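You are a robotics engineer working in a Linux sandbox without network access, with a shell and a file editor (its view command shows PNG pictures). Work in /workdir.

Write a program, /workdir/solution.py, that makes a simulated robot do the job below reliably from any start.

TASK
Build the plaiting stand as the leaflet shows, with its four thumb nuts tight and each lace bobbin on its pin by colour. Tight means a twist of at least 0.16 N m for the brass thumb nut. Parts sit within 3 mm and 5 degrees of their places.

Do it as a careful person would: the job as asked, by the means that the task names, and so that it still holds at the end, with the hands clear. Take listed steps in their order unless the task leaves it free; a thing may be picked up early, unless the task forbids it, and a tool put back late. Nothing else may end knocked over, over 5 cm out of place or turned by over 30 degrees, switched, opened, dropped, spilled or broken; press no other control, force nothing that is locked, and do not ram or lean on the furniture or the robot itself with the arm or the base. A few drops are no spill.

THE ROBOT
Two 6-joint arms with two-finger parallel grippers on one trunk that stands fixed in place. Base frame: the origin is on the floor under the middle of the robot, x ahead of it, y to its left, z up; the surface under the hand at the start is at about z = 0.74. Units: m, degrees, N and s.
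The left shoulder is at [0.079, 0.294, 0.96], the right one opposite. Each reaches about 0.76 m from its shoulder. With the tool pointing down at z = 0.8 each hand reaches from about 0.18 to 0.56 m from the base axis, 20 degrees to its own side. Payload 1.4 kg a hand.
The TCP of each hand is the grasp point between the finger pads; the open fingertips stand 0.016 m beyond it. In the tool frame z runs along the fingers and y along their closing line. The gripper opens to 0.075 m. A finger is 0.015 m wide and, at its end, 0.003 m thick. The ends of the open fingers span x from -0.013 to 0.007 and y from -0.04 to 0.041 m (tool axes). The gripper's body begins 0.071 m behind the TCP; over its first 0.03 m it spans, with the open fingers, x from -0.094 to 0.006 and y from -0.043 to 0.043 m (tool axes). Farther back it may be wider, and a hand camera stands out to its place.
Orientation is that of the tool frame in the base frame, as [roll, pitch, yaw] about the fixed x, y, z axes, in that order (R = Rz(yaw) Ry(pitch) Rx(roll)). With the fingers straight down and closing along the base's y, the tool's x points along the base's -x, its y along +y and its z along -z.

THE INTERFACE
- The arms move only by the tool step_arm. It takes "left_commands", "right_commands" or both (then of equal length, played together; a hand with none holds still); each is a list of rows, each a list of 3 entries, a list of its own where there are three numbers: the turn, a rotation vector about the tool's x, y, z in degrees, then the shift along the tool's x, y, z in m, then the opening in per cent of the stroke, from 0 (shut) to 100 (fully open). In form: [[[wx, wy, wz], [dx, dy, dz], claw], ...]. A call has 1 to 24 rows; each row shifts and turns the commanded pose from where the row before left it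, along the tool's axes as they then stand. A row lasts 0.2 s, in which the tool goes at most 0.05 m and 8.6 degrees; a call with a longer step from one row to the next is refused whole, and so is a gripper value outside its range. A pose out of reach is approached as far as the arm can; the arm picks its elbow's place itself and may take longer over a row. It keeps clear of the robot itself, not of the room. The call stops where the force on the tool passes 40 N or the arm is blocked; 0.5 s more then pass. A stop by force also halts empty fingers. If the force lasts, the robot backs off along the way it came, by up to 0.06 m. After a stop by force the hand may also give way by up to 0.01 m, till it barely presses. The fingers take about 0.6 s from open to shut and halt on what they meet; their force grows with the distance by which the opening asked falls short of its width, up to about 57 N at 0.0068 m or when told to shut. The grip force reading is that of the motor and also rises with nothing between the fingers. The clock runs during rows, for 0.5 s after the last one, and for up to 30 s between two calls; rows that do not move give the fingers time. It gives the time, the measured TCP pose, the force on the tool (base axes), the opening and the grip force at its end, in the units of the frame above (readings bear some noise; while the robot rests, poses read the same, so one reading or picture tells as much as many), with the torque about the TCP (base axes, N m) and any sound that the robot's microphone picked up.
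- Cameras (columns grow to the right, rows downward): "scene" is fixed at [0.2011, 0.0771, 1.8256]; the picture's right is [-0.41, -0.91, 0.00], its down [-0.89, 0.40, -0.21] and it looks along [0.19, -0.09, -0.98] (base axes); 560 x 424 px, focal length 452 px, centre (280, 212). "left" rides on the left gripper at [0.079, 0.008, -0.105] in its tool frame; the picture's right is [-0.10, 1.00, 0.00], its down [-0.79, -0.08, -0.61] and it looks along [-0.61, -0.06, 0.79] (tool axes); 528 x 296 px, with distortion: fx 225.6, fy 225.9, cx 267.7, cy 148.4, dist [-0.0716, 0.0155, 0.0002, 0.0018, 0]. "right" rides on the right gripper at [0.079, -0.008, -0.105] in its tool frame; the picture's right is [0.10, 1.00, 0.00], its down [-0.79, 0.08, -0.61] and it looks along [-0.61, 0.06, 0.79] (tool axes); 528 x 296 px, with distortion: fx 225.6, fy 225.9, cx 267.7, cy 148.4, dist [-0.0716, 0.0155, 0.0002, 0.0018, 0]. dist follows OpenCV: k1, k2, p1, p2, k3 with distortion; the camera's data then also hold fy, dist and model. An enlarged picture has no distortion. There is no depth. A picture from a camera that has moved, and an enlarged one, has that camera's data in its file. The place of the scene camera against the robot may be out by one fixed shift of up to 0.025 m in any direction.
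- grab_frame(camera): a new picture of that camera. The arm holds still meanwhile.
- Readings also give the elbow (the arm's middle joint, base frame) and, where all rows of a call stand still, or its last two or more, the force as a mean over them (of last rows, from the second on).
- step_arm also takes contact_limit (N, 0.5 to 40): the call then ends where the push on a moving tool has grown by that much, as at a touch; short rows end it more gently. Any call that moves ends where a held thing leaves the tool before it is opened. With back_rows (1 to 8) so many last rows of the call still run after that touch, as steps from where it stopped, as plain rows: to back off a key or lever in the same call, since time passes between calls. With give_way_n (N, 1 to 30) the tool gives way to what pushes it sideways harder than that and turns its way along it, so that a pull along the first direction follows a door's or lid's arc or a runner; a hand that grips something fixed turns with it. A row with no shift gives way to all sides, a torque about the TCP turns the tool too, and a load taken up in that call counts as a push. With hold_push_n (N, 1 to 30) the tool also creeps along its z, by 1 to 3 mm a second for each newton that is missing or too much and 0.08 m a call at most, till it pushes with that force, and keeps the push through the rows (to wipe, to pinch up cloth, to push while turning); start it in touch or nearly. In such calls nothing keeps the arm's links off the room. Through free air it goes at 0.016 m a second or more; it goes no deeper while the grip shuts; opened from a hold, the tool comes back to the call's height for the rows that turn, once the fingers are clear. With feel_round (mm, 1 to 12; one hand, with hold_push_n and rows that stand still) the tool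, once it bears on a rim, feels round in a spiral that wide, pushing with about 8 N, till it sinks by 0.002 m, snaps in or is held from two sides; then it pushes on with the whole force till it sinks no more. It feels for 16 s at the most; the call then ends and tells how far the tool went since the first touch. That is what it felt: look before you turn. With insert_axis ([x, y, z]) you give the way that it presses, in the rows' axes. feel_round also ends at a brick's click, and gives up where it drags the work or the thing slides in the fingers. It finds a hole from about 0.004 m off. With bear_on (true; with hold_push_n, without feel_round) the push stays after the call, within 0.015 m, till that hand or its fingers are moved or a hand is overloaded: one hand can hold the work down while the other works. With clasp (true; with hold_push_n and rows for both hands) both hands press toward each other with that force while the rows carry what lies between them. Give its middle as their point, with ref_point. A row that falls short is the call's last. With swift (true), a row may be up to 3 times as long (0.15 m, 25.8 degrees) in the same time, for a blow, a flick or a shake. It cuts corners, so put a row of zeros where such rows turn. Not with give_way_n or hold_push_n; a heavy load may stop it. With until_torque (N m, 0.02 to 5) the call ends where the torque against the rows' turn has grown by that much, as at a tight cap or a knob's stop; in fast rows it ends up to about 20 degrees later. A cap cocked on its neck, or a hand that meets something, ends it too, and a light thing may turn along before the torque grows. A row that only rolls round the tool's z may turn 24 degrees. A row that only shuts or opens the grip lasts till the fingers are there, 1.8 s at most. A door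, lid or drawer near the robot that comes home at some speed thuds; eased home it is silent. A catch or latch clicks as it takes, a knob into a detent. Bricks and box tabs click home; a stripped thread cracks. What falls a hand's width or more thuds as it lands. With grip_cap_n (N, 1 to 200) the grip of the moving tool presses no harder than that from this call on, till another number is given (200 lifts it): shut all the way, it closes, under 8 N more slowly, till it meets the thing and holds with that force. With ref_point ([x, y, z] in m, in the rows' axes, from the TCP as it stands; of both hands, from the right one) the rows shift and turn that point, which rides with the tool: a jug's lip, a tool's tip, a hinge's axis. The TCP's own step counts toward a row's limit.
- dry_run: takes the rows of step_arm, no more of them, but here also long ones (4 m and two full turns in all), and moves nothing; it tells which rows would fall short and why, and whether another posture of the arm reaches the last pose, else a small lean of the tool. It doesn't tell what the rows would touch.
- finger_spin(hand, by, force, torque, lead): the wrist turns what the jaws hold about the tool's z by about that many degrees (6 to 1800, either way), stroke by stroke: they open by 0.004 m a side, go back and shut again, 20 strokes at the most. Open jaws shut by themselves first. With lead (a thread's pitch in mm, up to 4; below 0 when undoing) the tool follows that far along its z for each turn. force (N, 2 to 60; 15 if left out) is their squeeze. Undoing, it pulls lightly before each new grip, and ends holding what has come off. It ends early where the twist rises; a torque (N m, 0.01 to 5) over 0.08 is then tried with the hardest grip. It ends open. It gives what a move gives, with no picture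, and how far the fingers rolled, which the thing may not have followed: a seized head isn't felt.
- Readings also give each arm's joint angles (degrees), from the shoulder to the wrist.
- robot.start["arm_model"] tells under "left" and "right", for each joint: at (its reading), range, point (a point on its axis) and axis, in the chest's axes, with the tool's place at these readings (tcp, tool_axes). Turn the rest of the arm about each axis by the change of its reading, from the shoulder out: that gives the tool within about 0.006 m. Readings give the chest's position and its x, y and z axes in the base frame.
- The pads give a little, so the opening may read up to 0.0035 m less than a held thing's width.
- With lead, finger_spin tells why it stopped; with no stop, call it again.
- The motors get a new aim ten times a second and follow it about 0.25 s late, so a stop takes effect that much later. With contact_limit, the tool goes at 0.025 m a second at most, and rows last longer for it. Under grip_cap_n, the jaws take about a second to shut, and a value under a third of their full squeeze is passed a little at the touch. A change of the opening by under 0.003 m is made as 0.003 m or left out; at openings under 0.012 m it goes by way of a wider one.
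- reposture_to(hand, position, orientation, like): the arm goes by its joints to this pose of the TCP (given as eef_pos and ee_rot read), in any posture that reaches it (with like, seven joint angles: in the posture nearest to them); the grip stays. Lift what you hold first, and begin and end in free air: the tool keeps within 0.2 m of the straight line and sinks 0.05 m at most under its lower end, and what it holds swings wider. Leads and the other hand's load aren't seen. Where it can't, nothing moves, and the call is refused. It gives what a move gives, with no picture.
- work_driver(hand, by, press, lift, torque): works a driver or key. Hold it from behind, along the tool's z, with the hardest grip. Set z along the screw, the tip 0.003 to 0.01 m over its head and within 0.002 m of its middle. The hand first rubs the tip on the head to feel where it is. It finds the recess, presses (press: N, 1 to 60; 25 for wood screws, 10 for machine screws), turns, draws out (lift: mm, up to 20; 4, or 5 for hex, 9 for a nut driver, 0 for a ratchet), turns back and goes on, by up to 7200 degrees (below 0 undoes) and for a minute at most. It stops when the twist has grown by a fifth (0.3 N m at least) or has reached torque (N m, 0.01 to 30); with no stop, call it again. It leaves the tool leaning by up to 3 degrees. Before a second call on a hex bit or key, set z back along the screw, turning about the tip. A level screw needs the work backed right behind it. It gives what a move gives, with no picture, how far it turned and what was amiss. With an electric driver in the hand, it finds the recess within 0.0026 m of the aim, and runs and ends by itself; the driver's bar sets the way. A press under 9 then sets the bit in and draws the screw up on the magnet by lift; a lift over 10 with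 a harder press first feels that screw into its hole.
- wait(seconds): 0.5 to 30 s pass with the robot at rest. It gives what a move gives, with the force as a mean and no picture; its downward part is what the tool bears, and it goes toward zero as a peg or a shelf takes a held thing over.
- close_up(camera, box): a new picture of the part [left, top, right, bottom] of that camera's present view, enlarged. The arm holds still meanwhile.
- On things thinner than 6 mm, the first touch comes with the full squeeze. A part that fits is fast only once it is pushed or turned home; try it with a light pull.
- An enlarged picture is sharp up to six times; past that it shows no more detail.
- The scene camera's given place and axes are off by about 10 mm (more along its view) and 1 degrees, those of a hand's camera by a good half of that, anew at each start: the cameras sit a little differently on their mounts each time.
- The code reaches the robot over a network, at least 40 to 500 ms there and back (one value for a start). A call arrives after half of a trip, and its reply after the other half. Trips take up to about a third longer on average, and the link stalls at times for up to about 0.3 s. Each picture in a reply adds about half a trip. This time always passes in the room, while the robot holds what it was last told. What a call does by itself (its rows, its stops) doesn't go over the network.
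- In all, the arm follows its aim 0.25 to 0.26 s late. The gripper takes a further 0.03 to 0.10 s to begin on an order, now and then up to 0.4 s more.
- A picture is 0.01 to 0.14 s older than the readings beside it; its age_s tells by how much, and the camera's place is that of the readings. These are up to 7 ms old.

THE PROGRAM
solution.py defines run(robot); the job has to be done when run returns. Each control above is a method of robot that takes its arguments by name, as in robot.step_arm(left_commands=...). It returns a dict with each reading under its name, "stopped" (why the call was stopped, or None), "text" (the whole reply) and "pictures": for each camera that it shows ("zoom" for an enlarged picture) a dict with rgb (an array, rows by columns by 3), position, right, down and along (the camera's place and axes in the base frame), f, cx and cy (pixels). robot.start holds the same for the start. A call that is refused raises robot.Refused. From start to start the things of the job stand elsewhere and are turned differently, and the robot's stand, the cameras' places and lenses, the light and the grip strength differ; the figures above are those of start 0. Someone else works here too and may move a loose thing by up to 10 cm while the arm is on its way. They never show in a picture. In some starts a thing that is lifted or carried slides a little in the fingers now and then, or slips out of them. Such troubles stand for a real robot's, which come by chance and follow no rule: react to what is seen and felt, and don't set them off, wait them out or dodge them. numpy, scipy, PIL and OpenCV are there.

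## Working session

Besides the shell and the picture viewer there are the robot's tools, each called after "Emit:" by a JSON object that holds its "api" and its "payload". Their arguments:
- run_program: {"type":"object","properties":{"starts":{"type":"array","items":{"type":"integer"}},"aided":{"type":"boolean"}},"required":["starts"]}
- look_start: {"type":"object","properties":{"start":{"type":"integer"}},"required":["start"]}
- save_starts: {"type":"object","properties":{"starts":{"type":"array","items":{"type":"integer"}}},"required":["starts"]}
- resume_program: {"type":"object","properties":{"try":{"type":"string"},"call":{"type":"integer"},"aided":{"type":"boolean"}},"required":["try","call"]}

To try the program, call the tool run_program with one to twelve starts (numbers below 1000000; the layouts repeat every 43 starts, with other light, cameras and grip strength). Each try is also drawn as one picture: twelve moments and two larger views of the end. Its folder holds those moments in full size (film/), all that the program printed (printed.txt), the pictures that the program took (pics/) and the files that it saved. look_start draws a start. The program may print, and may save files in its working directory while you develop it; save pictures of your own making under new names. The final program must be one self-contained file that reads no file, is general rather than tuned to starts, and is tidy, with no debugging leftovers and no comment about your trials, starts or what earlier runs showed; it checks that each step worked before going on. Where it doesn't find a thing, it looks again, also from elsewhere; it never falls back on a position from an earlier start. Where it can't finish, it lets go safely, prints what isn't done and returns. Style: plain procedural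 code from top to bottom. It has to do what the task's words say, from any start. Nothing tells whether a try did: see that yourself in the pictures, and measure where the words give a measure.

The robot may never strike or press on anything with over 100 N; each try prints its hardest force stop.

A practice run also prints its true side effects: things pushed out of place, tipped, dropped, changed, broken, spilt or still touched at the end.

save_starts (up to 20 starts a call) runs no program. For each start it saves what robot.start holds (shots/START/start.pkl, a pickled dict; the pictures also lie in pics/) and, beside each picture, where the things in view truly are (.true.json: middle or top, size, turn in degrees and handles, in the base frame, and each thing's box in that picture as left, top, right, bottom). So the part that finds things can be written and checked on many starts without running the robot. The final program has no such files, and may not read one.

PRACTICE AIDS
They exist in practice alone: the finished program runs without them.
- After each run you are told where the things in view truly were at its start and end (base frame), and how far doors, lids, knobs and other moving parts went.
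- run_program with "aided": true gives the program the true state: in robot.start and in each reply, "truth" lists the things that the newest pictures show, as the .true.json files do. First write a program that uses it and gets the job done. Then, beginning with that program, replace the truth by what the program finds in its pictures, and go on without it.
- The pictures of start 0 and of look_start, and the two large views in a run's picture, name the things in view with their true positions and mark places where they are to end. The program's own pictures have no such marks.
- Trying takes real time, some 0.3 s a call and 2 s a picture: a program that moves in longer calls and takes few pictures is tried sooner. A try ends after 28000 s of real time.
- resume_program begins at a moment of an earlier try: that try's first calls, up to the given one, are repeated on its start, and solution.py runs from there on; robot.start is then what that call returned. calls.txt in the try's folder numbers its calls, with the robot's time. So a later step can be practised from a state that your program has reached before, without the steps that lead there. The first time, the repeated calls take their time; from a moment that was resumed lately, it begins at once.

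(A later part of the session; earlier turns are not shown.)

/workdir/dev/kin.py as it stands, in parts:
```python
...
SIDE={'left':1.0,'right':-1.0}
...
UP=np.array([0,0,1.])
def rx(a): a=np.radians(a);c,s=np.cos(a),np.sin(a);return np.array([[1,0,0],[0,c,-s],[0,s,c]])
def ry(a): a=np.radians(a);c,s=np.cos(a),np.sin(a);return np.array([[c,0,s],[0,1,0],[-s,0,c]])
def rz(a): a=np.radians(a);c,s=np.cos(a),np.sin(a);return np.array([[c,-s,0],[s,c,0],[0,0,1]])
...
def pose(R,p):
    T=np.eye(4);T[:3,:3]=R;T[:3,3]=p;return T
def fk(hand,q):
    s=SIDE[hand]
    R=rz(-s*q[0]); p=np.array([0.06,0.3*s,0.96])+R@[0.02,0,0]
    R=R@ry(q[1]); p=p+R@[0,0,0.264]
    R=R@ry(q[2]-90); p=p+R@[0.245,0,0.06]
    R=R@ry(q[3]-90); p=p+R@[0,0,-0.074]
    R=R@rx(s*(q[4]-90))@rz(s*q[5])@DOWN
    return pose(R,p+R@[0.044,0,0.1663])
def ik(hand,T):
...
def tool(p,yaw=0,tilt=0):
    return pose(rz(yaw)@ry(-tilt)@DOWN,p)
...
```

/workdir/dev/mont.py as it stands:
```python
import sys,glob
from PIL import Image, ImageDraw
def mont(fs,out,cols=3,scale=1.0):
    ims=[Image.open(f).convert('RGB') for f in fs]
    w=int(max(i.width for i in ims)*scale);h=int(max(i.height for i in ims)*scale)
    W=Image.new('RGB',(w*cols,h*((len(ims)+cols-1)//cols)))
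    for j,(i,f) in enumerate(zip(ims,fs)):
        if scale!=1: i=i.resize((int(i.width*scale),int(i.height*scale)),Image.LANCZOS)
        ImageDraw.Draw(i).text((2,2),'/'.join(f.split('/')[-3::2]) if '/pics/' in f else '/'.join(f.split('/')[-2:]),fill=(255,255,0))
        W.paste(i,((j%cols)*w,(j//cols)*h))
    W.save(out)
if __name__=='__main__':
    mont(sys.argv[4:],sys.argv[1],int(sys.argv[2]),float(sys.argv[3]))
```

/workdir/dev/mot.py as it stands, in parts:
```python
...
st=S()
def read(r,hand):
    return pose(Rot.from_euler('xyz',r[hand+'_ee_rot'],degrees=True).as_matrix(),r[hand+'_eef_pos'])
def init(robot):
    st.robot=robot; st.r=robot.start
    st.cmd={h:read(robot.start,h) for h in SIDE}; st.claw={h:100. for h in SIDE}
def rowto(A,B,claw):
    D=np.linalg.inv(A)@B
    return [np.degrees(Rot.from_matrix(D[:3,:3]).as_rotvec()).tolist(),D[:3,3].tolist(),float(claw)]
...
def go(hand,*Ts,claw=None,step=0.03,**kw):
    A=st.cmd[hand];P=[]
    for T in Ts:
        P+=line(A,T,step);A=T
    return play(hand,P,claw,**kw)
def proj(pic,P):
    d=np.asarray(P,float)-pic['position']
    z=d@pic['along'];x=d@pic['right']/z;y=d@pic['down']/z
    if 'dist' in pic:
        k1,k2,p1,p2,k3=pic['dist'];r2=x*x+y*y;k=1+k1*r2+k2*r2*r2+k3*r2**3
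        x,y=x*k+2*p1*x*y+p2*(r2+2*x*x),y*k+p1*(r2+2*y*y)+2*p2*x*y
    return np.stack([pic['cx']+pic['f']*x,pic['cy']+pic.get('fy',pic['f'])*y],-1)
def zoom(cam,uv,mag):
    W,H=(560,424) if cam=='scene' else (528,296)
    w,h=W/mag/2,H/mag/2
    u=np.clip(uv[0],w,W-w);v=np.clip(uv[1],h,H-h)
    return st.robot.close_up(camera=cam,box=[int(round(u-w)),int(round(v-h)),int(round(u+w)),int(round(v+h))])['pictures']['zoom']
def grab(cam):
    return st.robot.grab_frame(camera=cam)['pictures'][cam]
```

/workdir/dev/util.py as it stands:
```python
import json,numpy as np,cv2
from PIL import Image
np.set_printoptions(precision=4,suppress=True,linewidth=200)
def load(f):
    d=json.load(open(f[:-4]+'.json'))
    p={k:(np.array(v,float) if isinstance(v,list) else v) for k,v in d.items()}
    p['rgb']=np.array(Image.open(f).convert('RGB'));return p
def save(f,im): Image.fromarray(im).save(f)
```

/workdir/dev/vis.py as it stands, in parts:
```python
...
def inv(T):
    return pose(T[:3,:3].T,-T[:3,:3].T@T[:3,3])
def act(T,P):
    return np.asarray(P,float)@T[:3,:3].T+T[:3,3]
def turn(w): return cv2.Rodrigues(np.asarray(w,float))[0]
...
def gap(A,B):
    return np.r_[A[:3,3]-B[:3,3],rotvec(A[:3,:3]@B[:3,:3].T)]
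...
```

View /tmp/a.png

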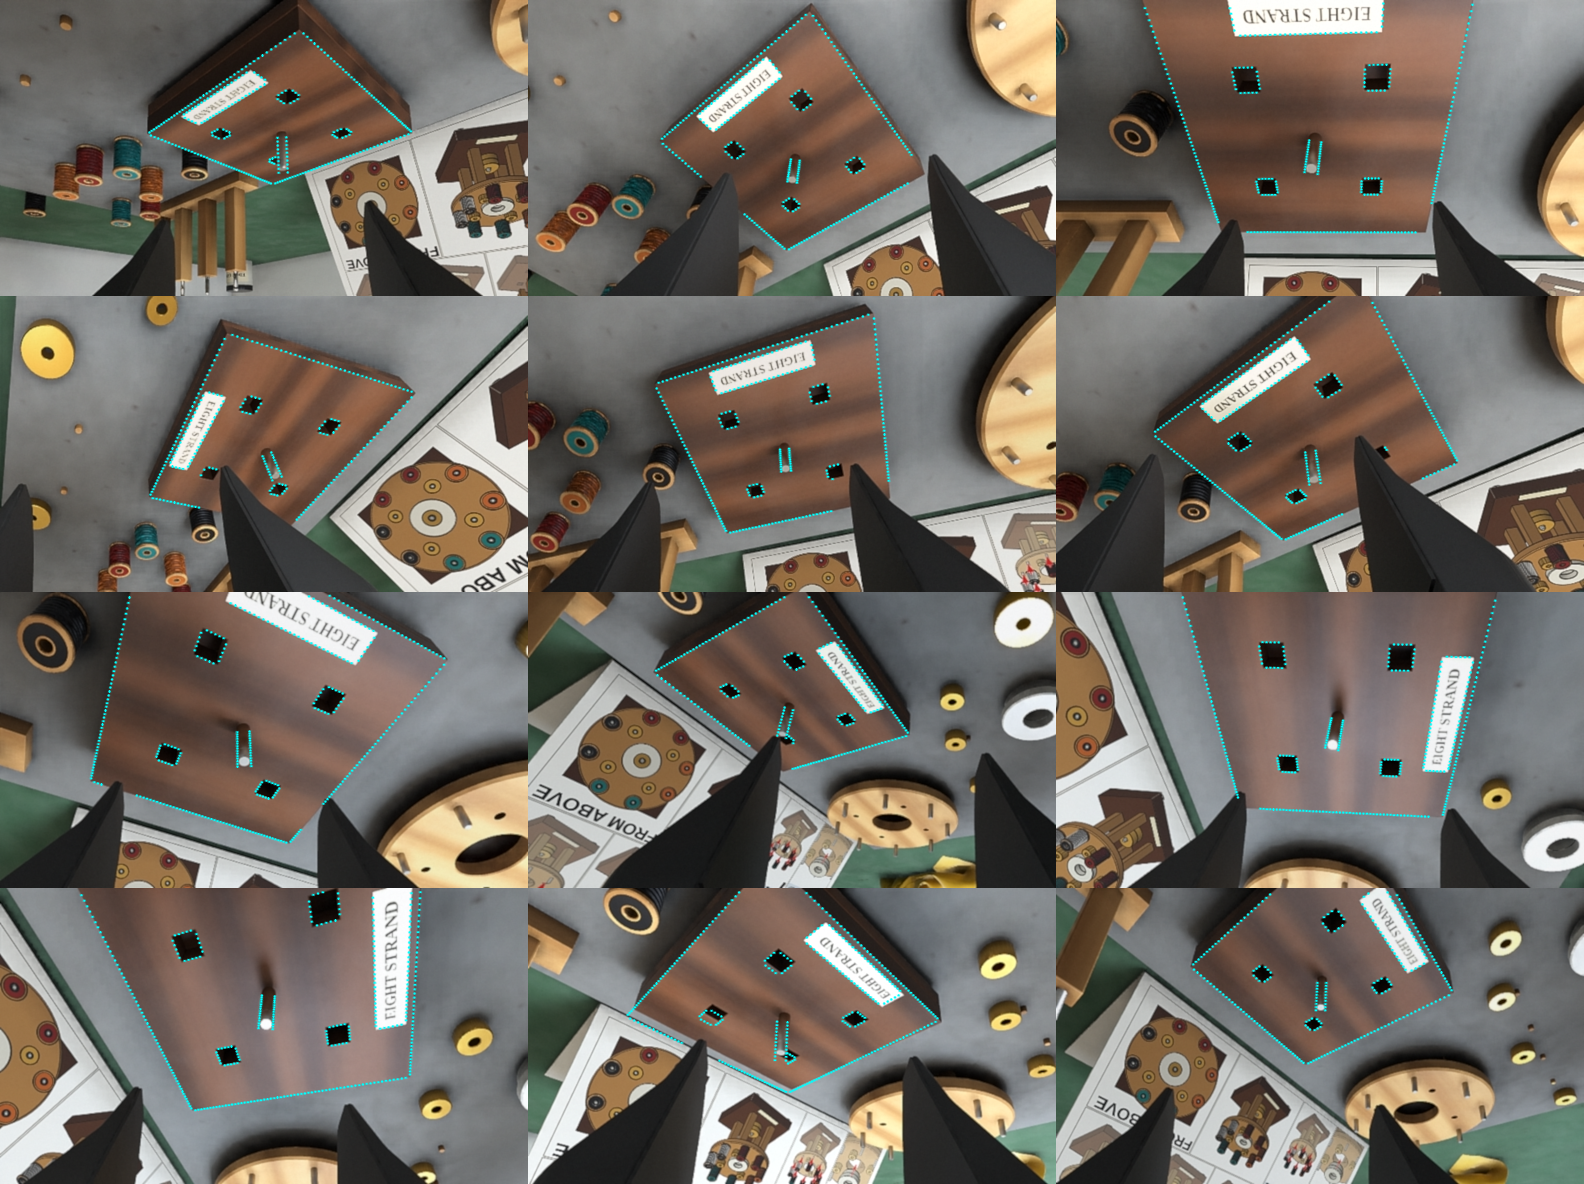

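```bash
cd /workdir/dev; cat > an2.py <<'EOF'
import pickle
from util import *
from vis import *
from scipy.optimize import least_squares
def frames(hand,q):
    s=SIDE[hand];out=[]
    R=rz(-s*q[0]); p=np.array([0.06,0.3*s,0.96]); out.append((p,-s*UP)); p=p+R@[0.02,0,0]
    out.append((p,R[:,1])); R=R@ry(q[1]); p=p+R@[0,0,0.264]
    out.append((p,R[:,1])); R=R@ry(q[2]-90); p=p+R@[0.245,0,0.06]
    out.append((p,R[:,1])); R=R@ry(q[3]-90); p=p+R@[0,0,-0.074]
    out.append((p,s*R[:,0])); R=R@rx(s*(q[4]-90)); out.append((p,s*R[:,2]))
    return out
def grav(hand,q):
    F=frames(hand,q);T=fk(hand,q)
    ms=[(1,1.3,(F[1][0]+F[2][0])/2),(2,1.0,(F[2][0]+F[3][0])/2),(3,0.45,F[4][0]),(5,0.9,act(T,[-0.035,0,-0.11]))]
    return np.array([sum(m*9.81*np.cross(c-p,-UP)@a for k,m,c in ms if k>=j) for j,(p,a) in enumerate(F)])
if __name__=='__main__':
  for s in(13,17,9):
    out=pickle.load(open(f'/tmp/cal{s}.pkl','rb'))
    for hand in SIDE:
        O=[o for o in out if o['hand']==hand]
        Q=[ik(hand,o['Tt']) for o in O]; G=[grav(hand,q) for q in Q]
        dq=[np.sign(Q[i]-Q[i-1]) for i in range(len(Q))]
        M=inv(O[0]['Tt'])@O[0]['C']
        idx=[i for i,o in enumerate(O) if o['q']>0.82 and i>0]
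        for name,mask in (('off+cam',[1,1,0,0]),('+grav',[1,1,1,0]),('+lash',[1,1,1,1])):
            def res(x,raw=False):
                r=[]
                for i in idx:
                    q=Q[i]+x[:6]+mask[2]*x[12:18]*G[i]+mask[3]*x[18:24]*dq[i]
                    C=fk(hand,q)@M@pose(turn(np.radians(x[9:12])),x[6:9]/1000)
                    g=gap(O[i]['Ct'],C)
                    tip=act(O[i]['Ct'],[0,0,.13])-act(C,[0,0,.13])+np.r_[x[24:27]]/1000
                    r.append(np.r_[tip*1000,np.degrees(g[3:])*3])
                if raw: return np.array(r)
                return np.r_[np.ravel(r),x[:6]/5,x[6:9]/5,x[9:12]/1,x[12:18]/1,x[18:24],x[24:27]]
            x=least_squares(res,np.zeros(27)).x
            r=res(x,True)
            print(s,hand,name,'rms',np.round(r.std(0)/[1,1,1,3,3,3],2))
        print('   off',np.round(x[:6],1),'cam',np.round(x[6:12],1),'\n   grav',np.round(x[12:18],2),'lash',np.round(x[18:24],2),np.round(x[24:],1),'G',np.round(np.mean(G,0),1))
EOF
python3 an2.py
```

```text
13 left off+cam rms [0.92 0.88 0.99 0.13 0.11 0.2 ]
13 left +grav rms [0.88 0.89 0.87 0.15 0.13 0.21]
13 left +lash rms [0.75 0.73 0.88 0.15 0.11 0.18]
   off [-0.3 -1.   2.3 -1.6 -1.1  1.6] cam [-1.3  4.1 -3.7  0.1 -0.5 -0.3] 
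   grav [ 0.    0.06 -0.19  0.33  1.23  0.01] lash [-0.11 -0.01 -0.    0.02 -0.07 -0.03] [ 2.7 -1.   1.1] G [ 0.   6.5  4.7  0.3 -0.   0. ]
13 right off+cam rms [1.15 1.09 1.2  0.26 0.23 0.17]
13 right +grav rms [0.96 1.31 0.79 0.3  0.21 0.17]
13 right +lash rms [0.93 1.29 0.79 0.3  0.2  0.16]
   off [ 1.5 -2.5  4.4 -4.3  2.4  1. ] cam [-0.8  1.9  1.7 -0.4 -0.   0.1] 
   grav [-0.    0.11 -0.47  0.96  1.09 -0.  ] lash [-0.04 -0.04 -0.08 -0.02 -0.02 -0.  ] [ 6.3 -0.4  0.5] G [ 0.   8.3  4.7  0.2 -0.   0. ]
17 left off+cam rms [0.93 1.14 0.67 0.1  0.1  0.13]
17 left +grav rms [0.89 1.15 0.62 0.1  0.11 0.13]
17 left +lash rms [0.59 0.57 0.58 0.12 0.12 0.1 ]
   off [ 0.1  1.  -2.2  0.2  0.4 -4.9] cam [-1.5 -4.4 -2.4 -0.3 -0.6 -0.1] 
   grav [-0.   -0.04  0.5  -0.01  0.37  0.  ] lash [-0.19 -0.04 -0.01 -0.03 -0.08 -0.01] [-1.1  1.6  1. ] G [ 0.   7.4  4.7  0.3 -0.  -0. ]
17 right off+cam rms [1.09 0.96 1.04 0.09 0.16 0.14]
17 right +grav rms [0.99 0.85 0.98 0.14 0.1  0.14]
17 right +lash rms [0.73 0.57 0.77 0.11 0.13 0.17]
   off [-1.1  0.7 -1.   0.6 -1.6 -4.4] cam [-4.9 -2.3  4.9 -0.5  0.3  0.5] 
   grav [-0.    0.01  0.27  0.61  0.86 -0.  ] lash [-0.14 -0.08  0.02  0.06 -0.07 -0.05] [-0.9  0.7  1. ] G [ 0.   9.4  4.9  0.3 -0.   0. ]
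9 left off+cam rms [0.98 1.08 0.95 0.15 0.1  0.24]
9 left +grav rms [0.95 1.09 0.95 0.15 0.1  0.24]
9 left +lash rms [0.61 0.66 0.94 0.14 0.1  0.19]
   off [ 0.3  0.5 -0.2 -0.3  1.6 -0.4] cam [ 1.7 -3.3  2.9 -0.4 -0.2 -0.3] 
   grav [ 0.   -0.02  0.19  0.12  0.26  0.  ] lash [-0.18  0.01  0.03  0.01 -0.12 -0.07] [-0.3  0.7  0.8] G [ 0.   7.   4.7  0.3 -0.  -0. ]
9 right off+cam rms [0.91 0.84 1.04 0.16 0.19 0.17]
9 right +grav rms [0.85 0.83 0.99 0.14 0.2  0.17]
9 right +lash rms [0.79 0.49 0.94 0.15 0.2  0.17]
   off [ 0.   1.3 -3.   0.4  0.8 -2.2] cam [-0.9 -2.9 -5.6  0.1 -0.2 -0.1] 
   grav [ 0.   -0.04  0.62  0.05  0.14 -0.  ] lash [-0.12  0.    0.05  0.04 -0.03 -0.04] [-1.7 -0.7  0.8] G [ 0.   8.3  4.7  0.2 -0.   0. ]
```

```bash
cd /workdir; cat > solution.py <<'EOF'
import sys; sys.path.insert(0,'/workdir/dev')
from mot import *
from vis import gap
np.set_printoptions(precision=2,suppress=True,linewidth=200)
def both(Ts):
    rows={h:[] for h in SIDE}
    for h in SIDE:
        for T in Ts[h]:
            rows[h].append(rowto(st.cmd[h],T,st.claw[h])); st.cmd[h]=T
    st.r=st.robot.step_arm(left_commands=rows['left'],right_commands=rows['right'])
def run(robot):
    init(robot)
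    tg={'left':tool([0.52,0.14,0.93],-20,35),'right':tool([0.40,-0.25,0.92],10,10)}
    for h in SIDE: go(h,tg[h])
    q0={h:ik(h,tg[h]) for h in SIDE}
    rng=np.random.default_rng(0)
    A=np.array([0.35,0.9,0.8,0.6,0.6,0.6])
    seqs={'plain':[0],'w1':[1.5,-1.2,0.95,-0.75,0.55,-0.35,0.2,0],'w2':[1.5,1.5,-1.1,-1.1,0.75,0.75,-0.45,-0.45,0.2,0],
          'w3':[2.5,-2.1,1.8,-1.5,1.25,-1,0.8,-0.6,0.4,-0.2,0],'one':[2,2,2,1,0],'w4':[1.6*(1-k/16)*(-1)**k for k in range(17)]}
    for name,seq in seqs.items():
        E={h:[] for h in SIDE};Q={h:[] for h in SIDE}
        for k in range(7):
            d={h:rng.choice([-1,1],6)*rng.uniform(0.3,1.6,6) for h in SIDE}
            both({h:[fk(h,q0[h]+d[h])]*2 for h in SIDE})
            both({h:[fk(h,q0[h]+A*a) for a in seq] for h in SIDE})
            for h in SIDE:
                E[h].append(gap(read(st.r,h),tg[h])[:3]*1000);Q[h].append(ik(h,read(st.r,h))-q0[h])
        for h in SIDE: print(name,h,'mean',np.mean(E[h],0),'sd',np.std(E[h],0),'q mean',np.mean(Q[h],0),'sd',np.std(Q[h],0))
    go('left',tool([0.36,0.17,0.90],0,0))
    go('right',tool([0.30,-0.08,0.90],80,35))
    for claw in(100,27):
        go('left',tool([0.36,0.17,0.90],0,0),claw=claw); robot.wait(seconds=1)
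        p=grab('right'); zoom('right',proj(p,[0.36,0.17,0.95]),2.2)
        zoom('scene',proj(robot.start['pictures']['scene'],[0.35,0.17,0.96]),3.5)
        zoom('left',(268,148),1); zoom('left',(268,150),3.5)
    go('left',tool([0.36,0.17,0.90],-90,0))
    p=grab('right'); zoom('right',proj(p,[0.36,0.17,0.95]),2.2)
    zoom('scene',proj(robot.start['pictures']['scene'],[0.35,0.17,0.96]),3.5)
EOF
```

```text
(no output)
```

Emit:
{"api": "run_program", "payload": {"starts": [17,19]}}

```text
start 17: the program crashed; ended at 68 s after 46 calls; force stops 0; side effects: none; picture: runs/007_start17/film.png
truly, at the start (base frame, m): plaiting stand foot middle [0.445, 0.065, 0.784], turned -90.0 degrees; brass counterweight middle [0.259, -0.048, 0.76], turned 125.0 degrees; brass counterweight middle [0.322, -0.097, 0.76], turned -17.0 degrees; stand leg middle [0.53, -0.08, 0.823], turned -90.0 degrees; stand leg middle [0.53, -0.132, 0.823], turned -90.0 degrees; stand leg middle [0.53, -0.184, 0.823], turned -90.0 degrees; stand leg middle [0.53, -0.236, 0.823], turned -90.0 degrees; round stand top middle [0.47, 0.295, 0.784], turned -90.0 degrees; white lace guide middle [0.3, 0.12, 0.764], turned -90.0 degrees; red lace bobbin middle [0.375, -0.127, 0.771], turned -90.0 degrees; red lace bobbin middle [0.445, -0.184, 0.771], turned -90.0 degrees; black lace bobbin middle [0.454, -0.054, 0.771], turned 41.0 degrees; black lace bobbin middle [0.395, -0.335, 0.757], turned 179.0 degrees; teal lace bobbin middle [0.449, -0.288, 0.771], turned 92.0 degrees; teal lace bobbin middle [0.375, -0.07, 0.771], turned -90.0 degrees; orange lace bobbin middle [0.351, -0.173, 0.771], turned 96.0 degrees
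truly, at the end (base frame, m): plaiting stand foot middle [0.445, 0.065, 0.784], turned -90.0 degrees; brass counterweight middle [0.259, -0.048, 0.76], turned 125.0 degrees; brass counterweight middle [0.322, -0.097, 0.76], turned -17.0 degrees; stand leg middle [0.53, -0.08, 0.823], turned -90.0 degrees; stand leg middle [0.53, -0.132, 0.823], turned -90.0 degrees; stand leg middle [0.53, -0.184, 0.823], turned -90.0 degrees; stand leg middle [0.53, -0.236, 0.823], turned -90.0 degrees; round stand top middle [0.47, 0.295, 0.784], turned -90.0 degrees; white lace guide middle [0.3, 0.12, 0.764], turned -90.0 degrees; red lace bobbin middle [0.375, -0.127, 0.771], turned -90.0 degrees; red lace bobbin middle [0.445, -0.184, 0.771], turned -90.0 degrees; black lace bobbin middle [0.454, -0.054, 0.771], turned 41.0 degrees; black lace bobbin middle [0.395, -0.335, 0.757], turned 179.0 degrees; teal lace bobbin middle [0.449, -0.288, 0.771], turned 92.0 degrees; teal lace bobbin middle [0.375, -0.07, 0.771], turned -90.0 degrees; orange lace bobbin middle [0.351, -0.173, 0.771], turned 96.0 degrees
plain left mean [-0.84 -0.69 -1.5 ] sd [2.85 1.34 6.43] q mean [ 0.05  0.28 -0.23  0.37 -0.21 -0.1 ] sd [0.25 0.58 0.5  0.26 0.21 0.32]
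plain right mean [-0.14 -0.84 -0.46] sd [1.7  1.9  3.07] q mean [-0.11  0.08 -0.    0.05  0.03 -0.07] sd [0.36 0.35 0.44 0.39 0.26 0.35]
w1 left mean [-0.16  0.01 -2.23] sd [0.9  0.71 1.55] q mean [-0.04  0.25  0.05 -0.05 -0.18 -0.14] sd [0.06 0.12 0.27 0.15 0.03 0.11]
w1 right mean [-1.24  0.17 -1.63] sd [0.73 0.48 1.33] q mean [ 0.01  0.09  0.26 -0.05 -0.08  0.04] sd [0.06 0.22 0.23 0.15 0.09 0.15]
w2 left mean [-0.21  0.03 -2.71] sd [0.71 0.95 1.98] q mean [-0.01  0.26  0.15 -0.16 -0.08 -0.13] sd [0.09 0.17 0.35 0.2  0.11 0.12]
w2 right mean [-1.86  0.37 -0.37] sd [1.25 0.84 1.16] q mean [ 0.04 -0.31  0.49 -0.12 -0.11  0.1 ] sd [0.14 0.38 0.41 0.22 0.08 0.19]
Traceback (most recent call last):
  File "solution.py", line 25, in run
    both({h:[fk(h,q0[h]+A*a) for a in seq] for h in SIDE})
    ~~~~^^^^^^^^^^^^^^^^^^^^^^^^^^^^^^^^^^^^^^^^^^^^^^^^^^
  File "solution.py", line 10, in both
    st.r=st.robot.step_arm(left_commands=rows['left'],right_commands=rows['right'])
         ~~~~~~~~~~~~~~~~~^^^^^^^^^^^^^^^^^^^^^^^^^^^^^^^^^^^^^^^^^^^^^^^^^^^^^^^^^
Refused: row 2 steps farther than a row can; nothing moved

start 19: the program crashed; ended at 65 s after 46 calls; force stops 0; side effects: none; picture: runs/007_start19/film.png
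truly, at the start (base frame, m): plaiting stand foot middle [0.431, 0.058, 0.784], turned -90.0 degrees; brass counterweight middle [0.252, 0.095, 0.76], turned -84.0 degrees; brass counterweight middle [0.253, 0.219, 0.76], turned -175.0 degrees; stand leg middle [0.516, -0.087, 0.823], turned -90.0 degrees; stand leg middle [0.516, -0.139, 0.823], turned -90.0 degrees; stand leg middle [0.515, -0.191, 0.823], turned -90.0 degrees; stand leg middle [0.515, -0.243, 0.823], turned -90.0 degrees; round stand top middle [0.456, 0.288, 0.784], turned -90.0 degrees; white lace guide middle [0.324, 0.431, 0.76], turned 78.0 degrees; red lace bobbin middle [0.361, -0.134, 0.771], turned -90.0 degrees; red lace bobbin middle [0.463, -0.194, 0.771], turned 140.0 degrees; black lace bobbin middle [0.431, -0.077, 0.771], turned -90.0 degrees; black lace bobbin middle [0.4, -0.276, 0.771], turned -62.0 degrees; teal lace bobbin middle [0.472, -0.35, 0.752], turned -1.0 degrees; teal lace bobbin middle [0.361, -0.077, 0.771], turned -90.0 degrees; orange lace bobbin middle [0.36, -0.191, 0.771], turned -90.0 degrees
truly, at the end (base frame, m): plaiting stand foot middle [0.431, 0.058, 0.784], turned -90.0 degrees; brass counterweight middle [0.252, 0.095, 0.76], turned -84.0 degrees; brass counterweight middle [0.253, 0.219, 0.76], turned -175.0 degrees; stand leg middle [0.516, -0.087, 0.823], turned -90.0 degrees; stand leg middle [0.516, -0.139, 0.823], turned -90.0 degrees; stand leg middle [0.515, -0.191, 0.823], turned -90.0 degrees; stand leg middle [0.515, -0.243, 0.823], turned -90.0 degrees; round stand top middle [0.456, 0.288, 0.784], turned -90.0 degrees; white lace guide middle [0.324, 0.431, 0.76], turned 78.0 degrees; red lace bobbin middle [0.361, -0.134,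 0.771], turned -90.0 degrees; red lace bobbin middle [0.463, -0.194, 0.771], turned 140.0 degrees; black lace bobbin middle [0.431, -0.077, 0.771], turned -90.0 degrees; black lace bobbin middle [0.4, -0.276, 0.771], turned -62.0 degrees; teal lace bobbin middle [0.472, -0.35, 0.752], turned -1.0 degrees; teal lace bobbin middle [0.361, -0.077, 0.771], turned -90.0 degrees; orange lace bobbin middle [0.36, -0.191, 0.771], turned -90.0 degrees
plain left mean [-1.89 -0.87 -0.67] sd [2.92 1.57 6.62] q mean [ 0.12 -0.05  0.12  0.24 -0.17 -0.05] sd [0.25 0.53 0.49 0.22 0.18 0.21]
plain right mean [ 1.44 -0.57 -0.77] sd [1.89 0.98 3.47] q mean [-0.02  0.33 -0.26 -0.07  0.22 -0.03] sd [0.26 0.5  0.31 0.29 0.21 0.17]
w1 left mean [-0.49 -0.26 -1.84] sd [0.77 0.66 0.89] q mean [ 0.03  0.23 -0.04  0.11 -0.04  0.03] sd [0.11 0.12 0.1  0.16 0.12 0.08]
w1 right mean [-0.67  0.01 -0.71] sd [0.62 0.6  0.62] q mean [ 0.02 -0.03  0.21 -0.09 -0.02 -0.06] sd [0.08 0.08 0.18 0.12 0.11 0.1 ]
w2 left mean [-0.36  0.17 -2.5 ] sd [0.49 0.39 0.46] q mean [-0.02  0.13  0.33 -0.31 -0.05 -0.05] sd [0.03 0.16 0.22 0.13 0.09 0.04]
w2 right mean [-1.96  0.19 -0.76] sd [0.89 0.44 0.78] q mean [ 0.06 -0.28  0.55 -0.16 -0.06 -0.06] sd [0.05 0.05 0.21 0.1  0.1  0.14]
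Traceback (most recent call last):
  File "solution.py", line 25, in run
    both({h:[fk(h,q0[h]+A*a) for a in seq] for h in SIDE})
    ~~~~^^^^^^^^^^^^^^^^^^^^^^^^^^^^^^^^^^^^^^^^^^^^^^^^^^
  File "solution.py", line 10, in both
    st.r=st.robot.step_arm(left_commands=rows['left'],right_commands=rows['right'])
         ~~~~~~~~~~~~~~~~~^^^^^^^^^^^^^^^^^^^^^^^^^^^^^^^^^^^^^^^^^^^^^^^^^^^^^^^^^
Refused: row 2 steps farther than a row can; nothing moved
```

```bash
cd /workdir; cat > solution.py <<'EOF'
import sys; sys.path.insert(0,'/workdir/dev')
from mot import *
from vis import gap
np.set_printoptions(precision=2,suppress=True,linewidth=200)
def both(Ts):
    rows={h:[] for h in SIDE}
    for h in SIDE:
        for T in Ts[h]:
            rows[h].append(rowto(st.cmd[h],T,st.claw[h])); st.cmd[h]=T
    st.r=st.robot.step_arm(left_commands=rows['left'],right_commands=rows['right'])
def run(robot):
    init(robot)
    tg={'left':tool([0.52,0.14,0.93],-20,35),'right':tool([0.40,-0.25,0.92],10,10)}
    for h in SIDE: go(h,tg[h])
    q0={h:ik(h,tg[h]) for h in SIDE}
    import pickle; log=[]
    for js,stepd,n in (([3,4],0.08,12),([1],0.15,12),([2,0],0.12,12)):
        v=np.zeros(6);v[js]=stepd
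        for k in list(range(n))+list(range(n,-n//2,-1))+list(range(-n//2,1)):
            both({h:[fk(h,q0[h]+v*k)] for h in SIDE})
            log.append((js,k*stepd,[ik(h,read(st.r,h))-q0[h] for h in SIDE],[read(st.r,h)[:3,3]-tg[h][:3,3] for h in SIDE]))
    pickle.dump(log,open('log.pkl','wb'))
    go('left',tool([0.36,0.17,0.90],0,0))
    go('right',tool([0.30,-0.08,0.90],80,35))
    for claw in(100,27):
        go('left',tool([0.36,0.17,0.90],0,0),claw=claw); robot.wait(seconds=1)
        p=grab('right'); zoom('right',proj(p,[0.36,0.17,0.95]),1.6)
        zoom('scene',proj(robot.start['pictures']['scene'],[0.35,0.17,0.96]),3.5)
        zoom('left',(268,148),1); zoom('left',(268,150),3.5)
    go('left',tool([0.36,0.17,0.90],-90,0))
    p=grab('right'); zoom('right',proj(p,[0.36,0.17,0.95]),1.6)
    zoom('scene',proj(robot.start['pictures']['scene'],[0.35,0.17,0.96]),3.5)
EOF
cat > dev/plot.py <<'EOF'
import numpy as np,cv2
def panel(series,w=400,h=300,title=''):
    im=np.full((h,w,3),255,np.uint8)
    A=np.vstack([np.column_stack(s) for s in series]);lo,hi=A.min(0),A.max(0)+1e-9
    for s,c in zip(series,[(255,0,0),(0,150,0),(0,0,255),(200,120,0),(150,0,150),(0,150,150)]*5):
        P=((np.column_stack(s)-lo)/(hi-lo)*[w-30,-(h-40)]+[15,h-15]).astype(np.int32)
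        cv2.polylines(im,[P],False,c,1,cv2.LINE_AA)
        for p in P: cv2.circle(im,tuple(map(int,p)),2,c,-1)
    cv2.putText(im,f'{title} x {lo[0]:.2f}..{hi[0]:.2f} y {lo[1]:.2f}..{hi[1]:.2f}',(3,14),0,0.42,(0,0,0),1,cv2.LINE_AA)
    return im
EOF
```

```text
(no output)
```

Emit:
{"api": "run_program", "payload": {"starts": [19]}}

```text
start 19: the program ran to its end; ended at 106 s after 133 calls; force stops 0; side effects: none; picture: runs/008_start19/film.png
truly, at the start (base frame, m): plaiting stand foot middle [0.431, 0.058, 0.784], turned -90.0 degrees; brass counterweight middle [0.252, 0.095, 0.76], turned -84.0 degrees; brass counterweight middle [0.253, 0.219, 0.76], turned -175.0 degrees; stand leg middle [0.516, -0.087, 0.823], turned -90.0 degrees; stand leg middle [0.516, -0.139, 0.823], turned -90.0 degrees; stand leg middle [0.515, -0.191, 0.823], turned -90.0 degrees; stand leg middle [0.515, -0.243, 0.823], turned -90.0 degrees; round stand top middle [0.456, 0.288, 0.784], turned -90.0 degrees; white lace guide middle [0.324, 0.431, 0.76], turned 78.0 degrees; red lace bobbin middle [0.361, -0.134, 0.771], turned -90.0 degrees; red lace bobbin middle [0.463, -0.194, 0.771], turned 140.0 degrees; black lace bobbin middle [0.431, -0.077, 0.771], turned -90.0 degrees; black lace bobbin middle [0.4, -0.276, 0.771], turned -62.0 degrees; teal lace bobbin middle [0.472, -0.35, 0.752], turned -1.0 degrees; teal lace bobbin middle [0.361, -0.077, 0.771], turned -90.0 degrees; orange lace bobbin middle [0.36, -0.191, 0.771], turned -90.0 degrees
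truly, at the end (base frame, m): plaiting stand foot middle [0.431, 0.058, 0.784], turned -90.0 degrees; brass counterweight middle [0.252, 0.095, 0.76], turned -84.0 degrees; brass counterweight middle [0.253, 0.219, 0.76], turned -175.0 degrees; stand leg middle [0.516, -0.087, 0.823], turned -90.0 degrees; stand leg middle [0.516, -0.139, 0.823], turned -90.0 degrees; stand leg middle [0.515, -0.191, 0.823], turned -90.0 degrees; stand leg middle [0.515, -0.243, 0.823], turned -90.0 degrees; round stand top middle [0.456, 0.288, 0.784], turned -90.0 degrees; white lace guide middle [0.324, 0.431, 0.76], turned 78.0 degrees; red lace bobbin middle [0.361, -0.134, 0.771], turned -90.0 degrees; red lace bobbin middle [0.463, -0.194, 0.771], turned 140.0 degrees; black lace bobbin middle [0.431, -0.077, 0.771], turned -90.0 degrees; black lace bobbin middle [0.4, -0.276, 0.771], turned -62.0 degrees; teal lace bobbin middle [0.472, -0.35, 0.752], turned -1.0 degrees; teal lace bobbin middle [0.361, -0.077, 0.771], turned -90.0 degrees; orange lace bobbin middle [0.36, -0.191, 0.771], turned -90.0 degrees
```

```bash
cd /workdir/dev; python3 - <<'EOF'
import pickle
from util import *
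from plot import *
log=pickle.load(open('/workdir/runs/008_start19/log.pkl','rb'))
ims=[]
for j in (3,4,1,2,0):
    L=[l for l in log if j in l[0]]
    ims.append(panel([([l[1] for l in L],[l[2][a][j] for l in L]) for a in(0,1)],title=f'j{j+1}',w=520))
L=[l for l in log if 3 in l[0]]
ims.append(panel([([l[1] for l in L],[l[3][a][1]*1000 for l in L]) for a in(0,1)],title='y mm',w=520))
save('/tmp/a.png',np.vstack([np.hstack(ims[:3]),np.hstack(ims[3:])]))
EOF
python3 mont.py /tmp/b.png 3 1 $(ls /workdir/runs/008_start19/pics/*zoom.png)
```

```text
(no output)
```

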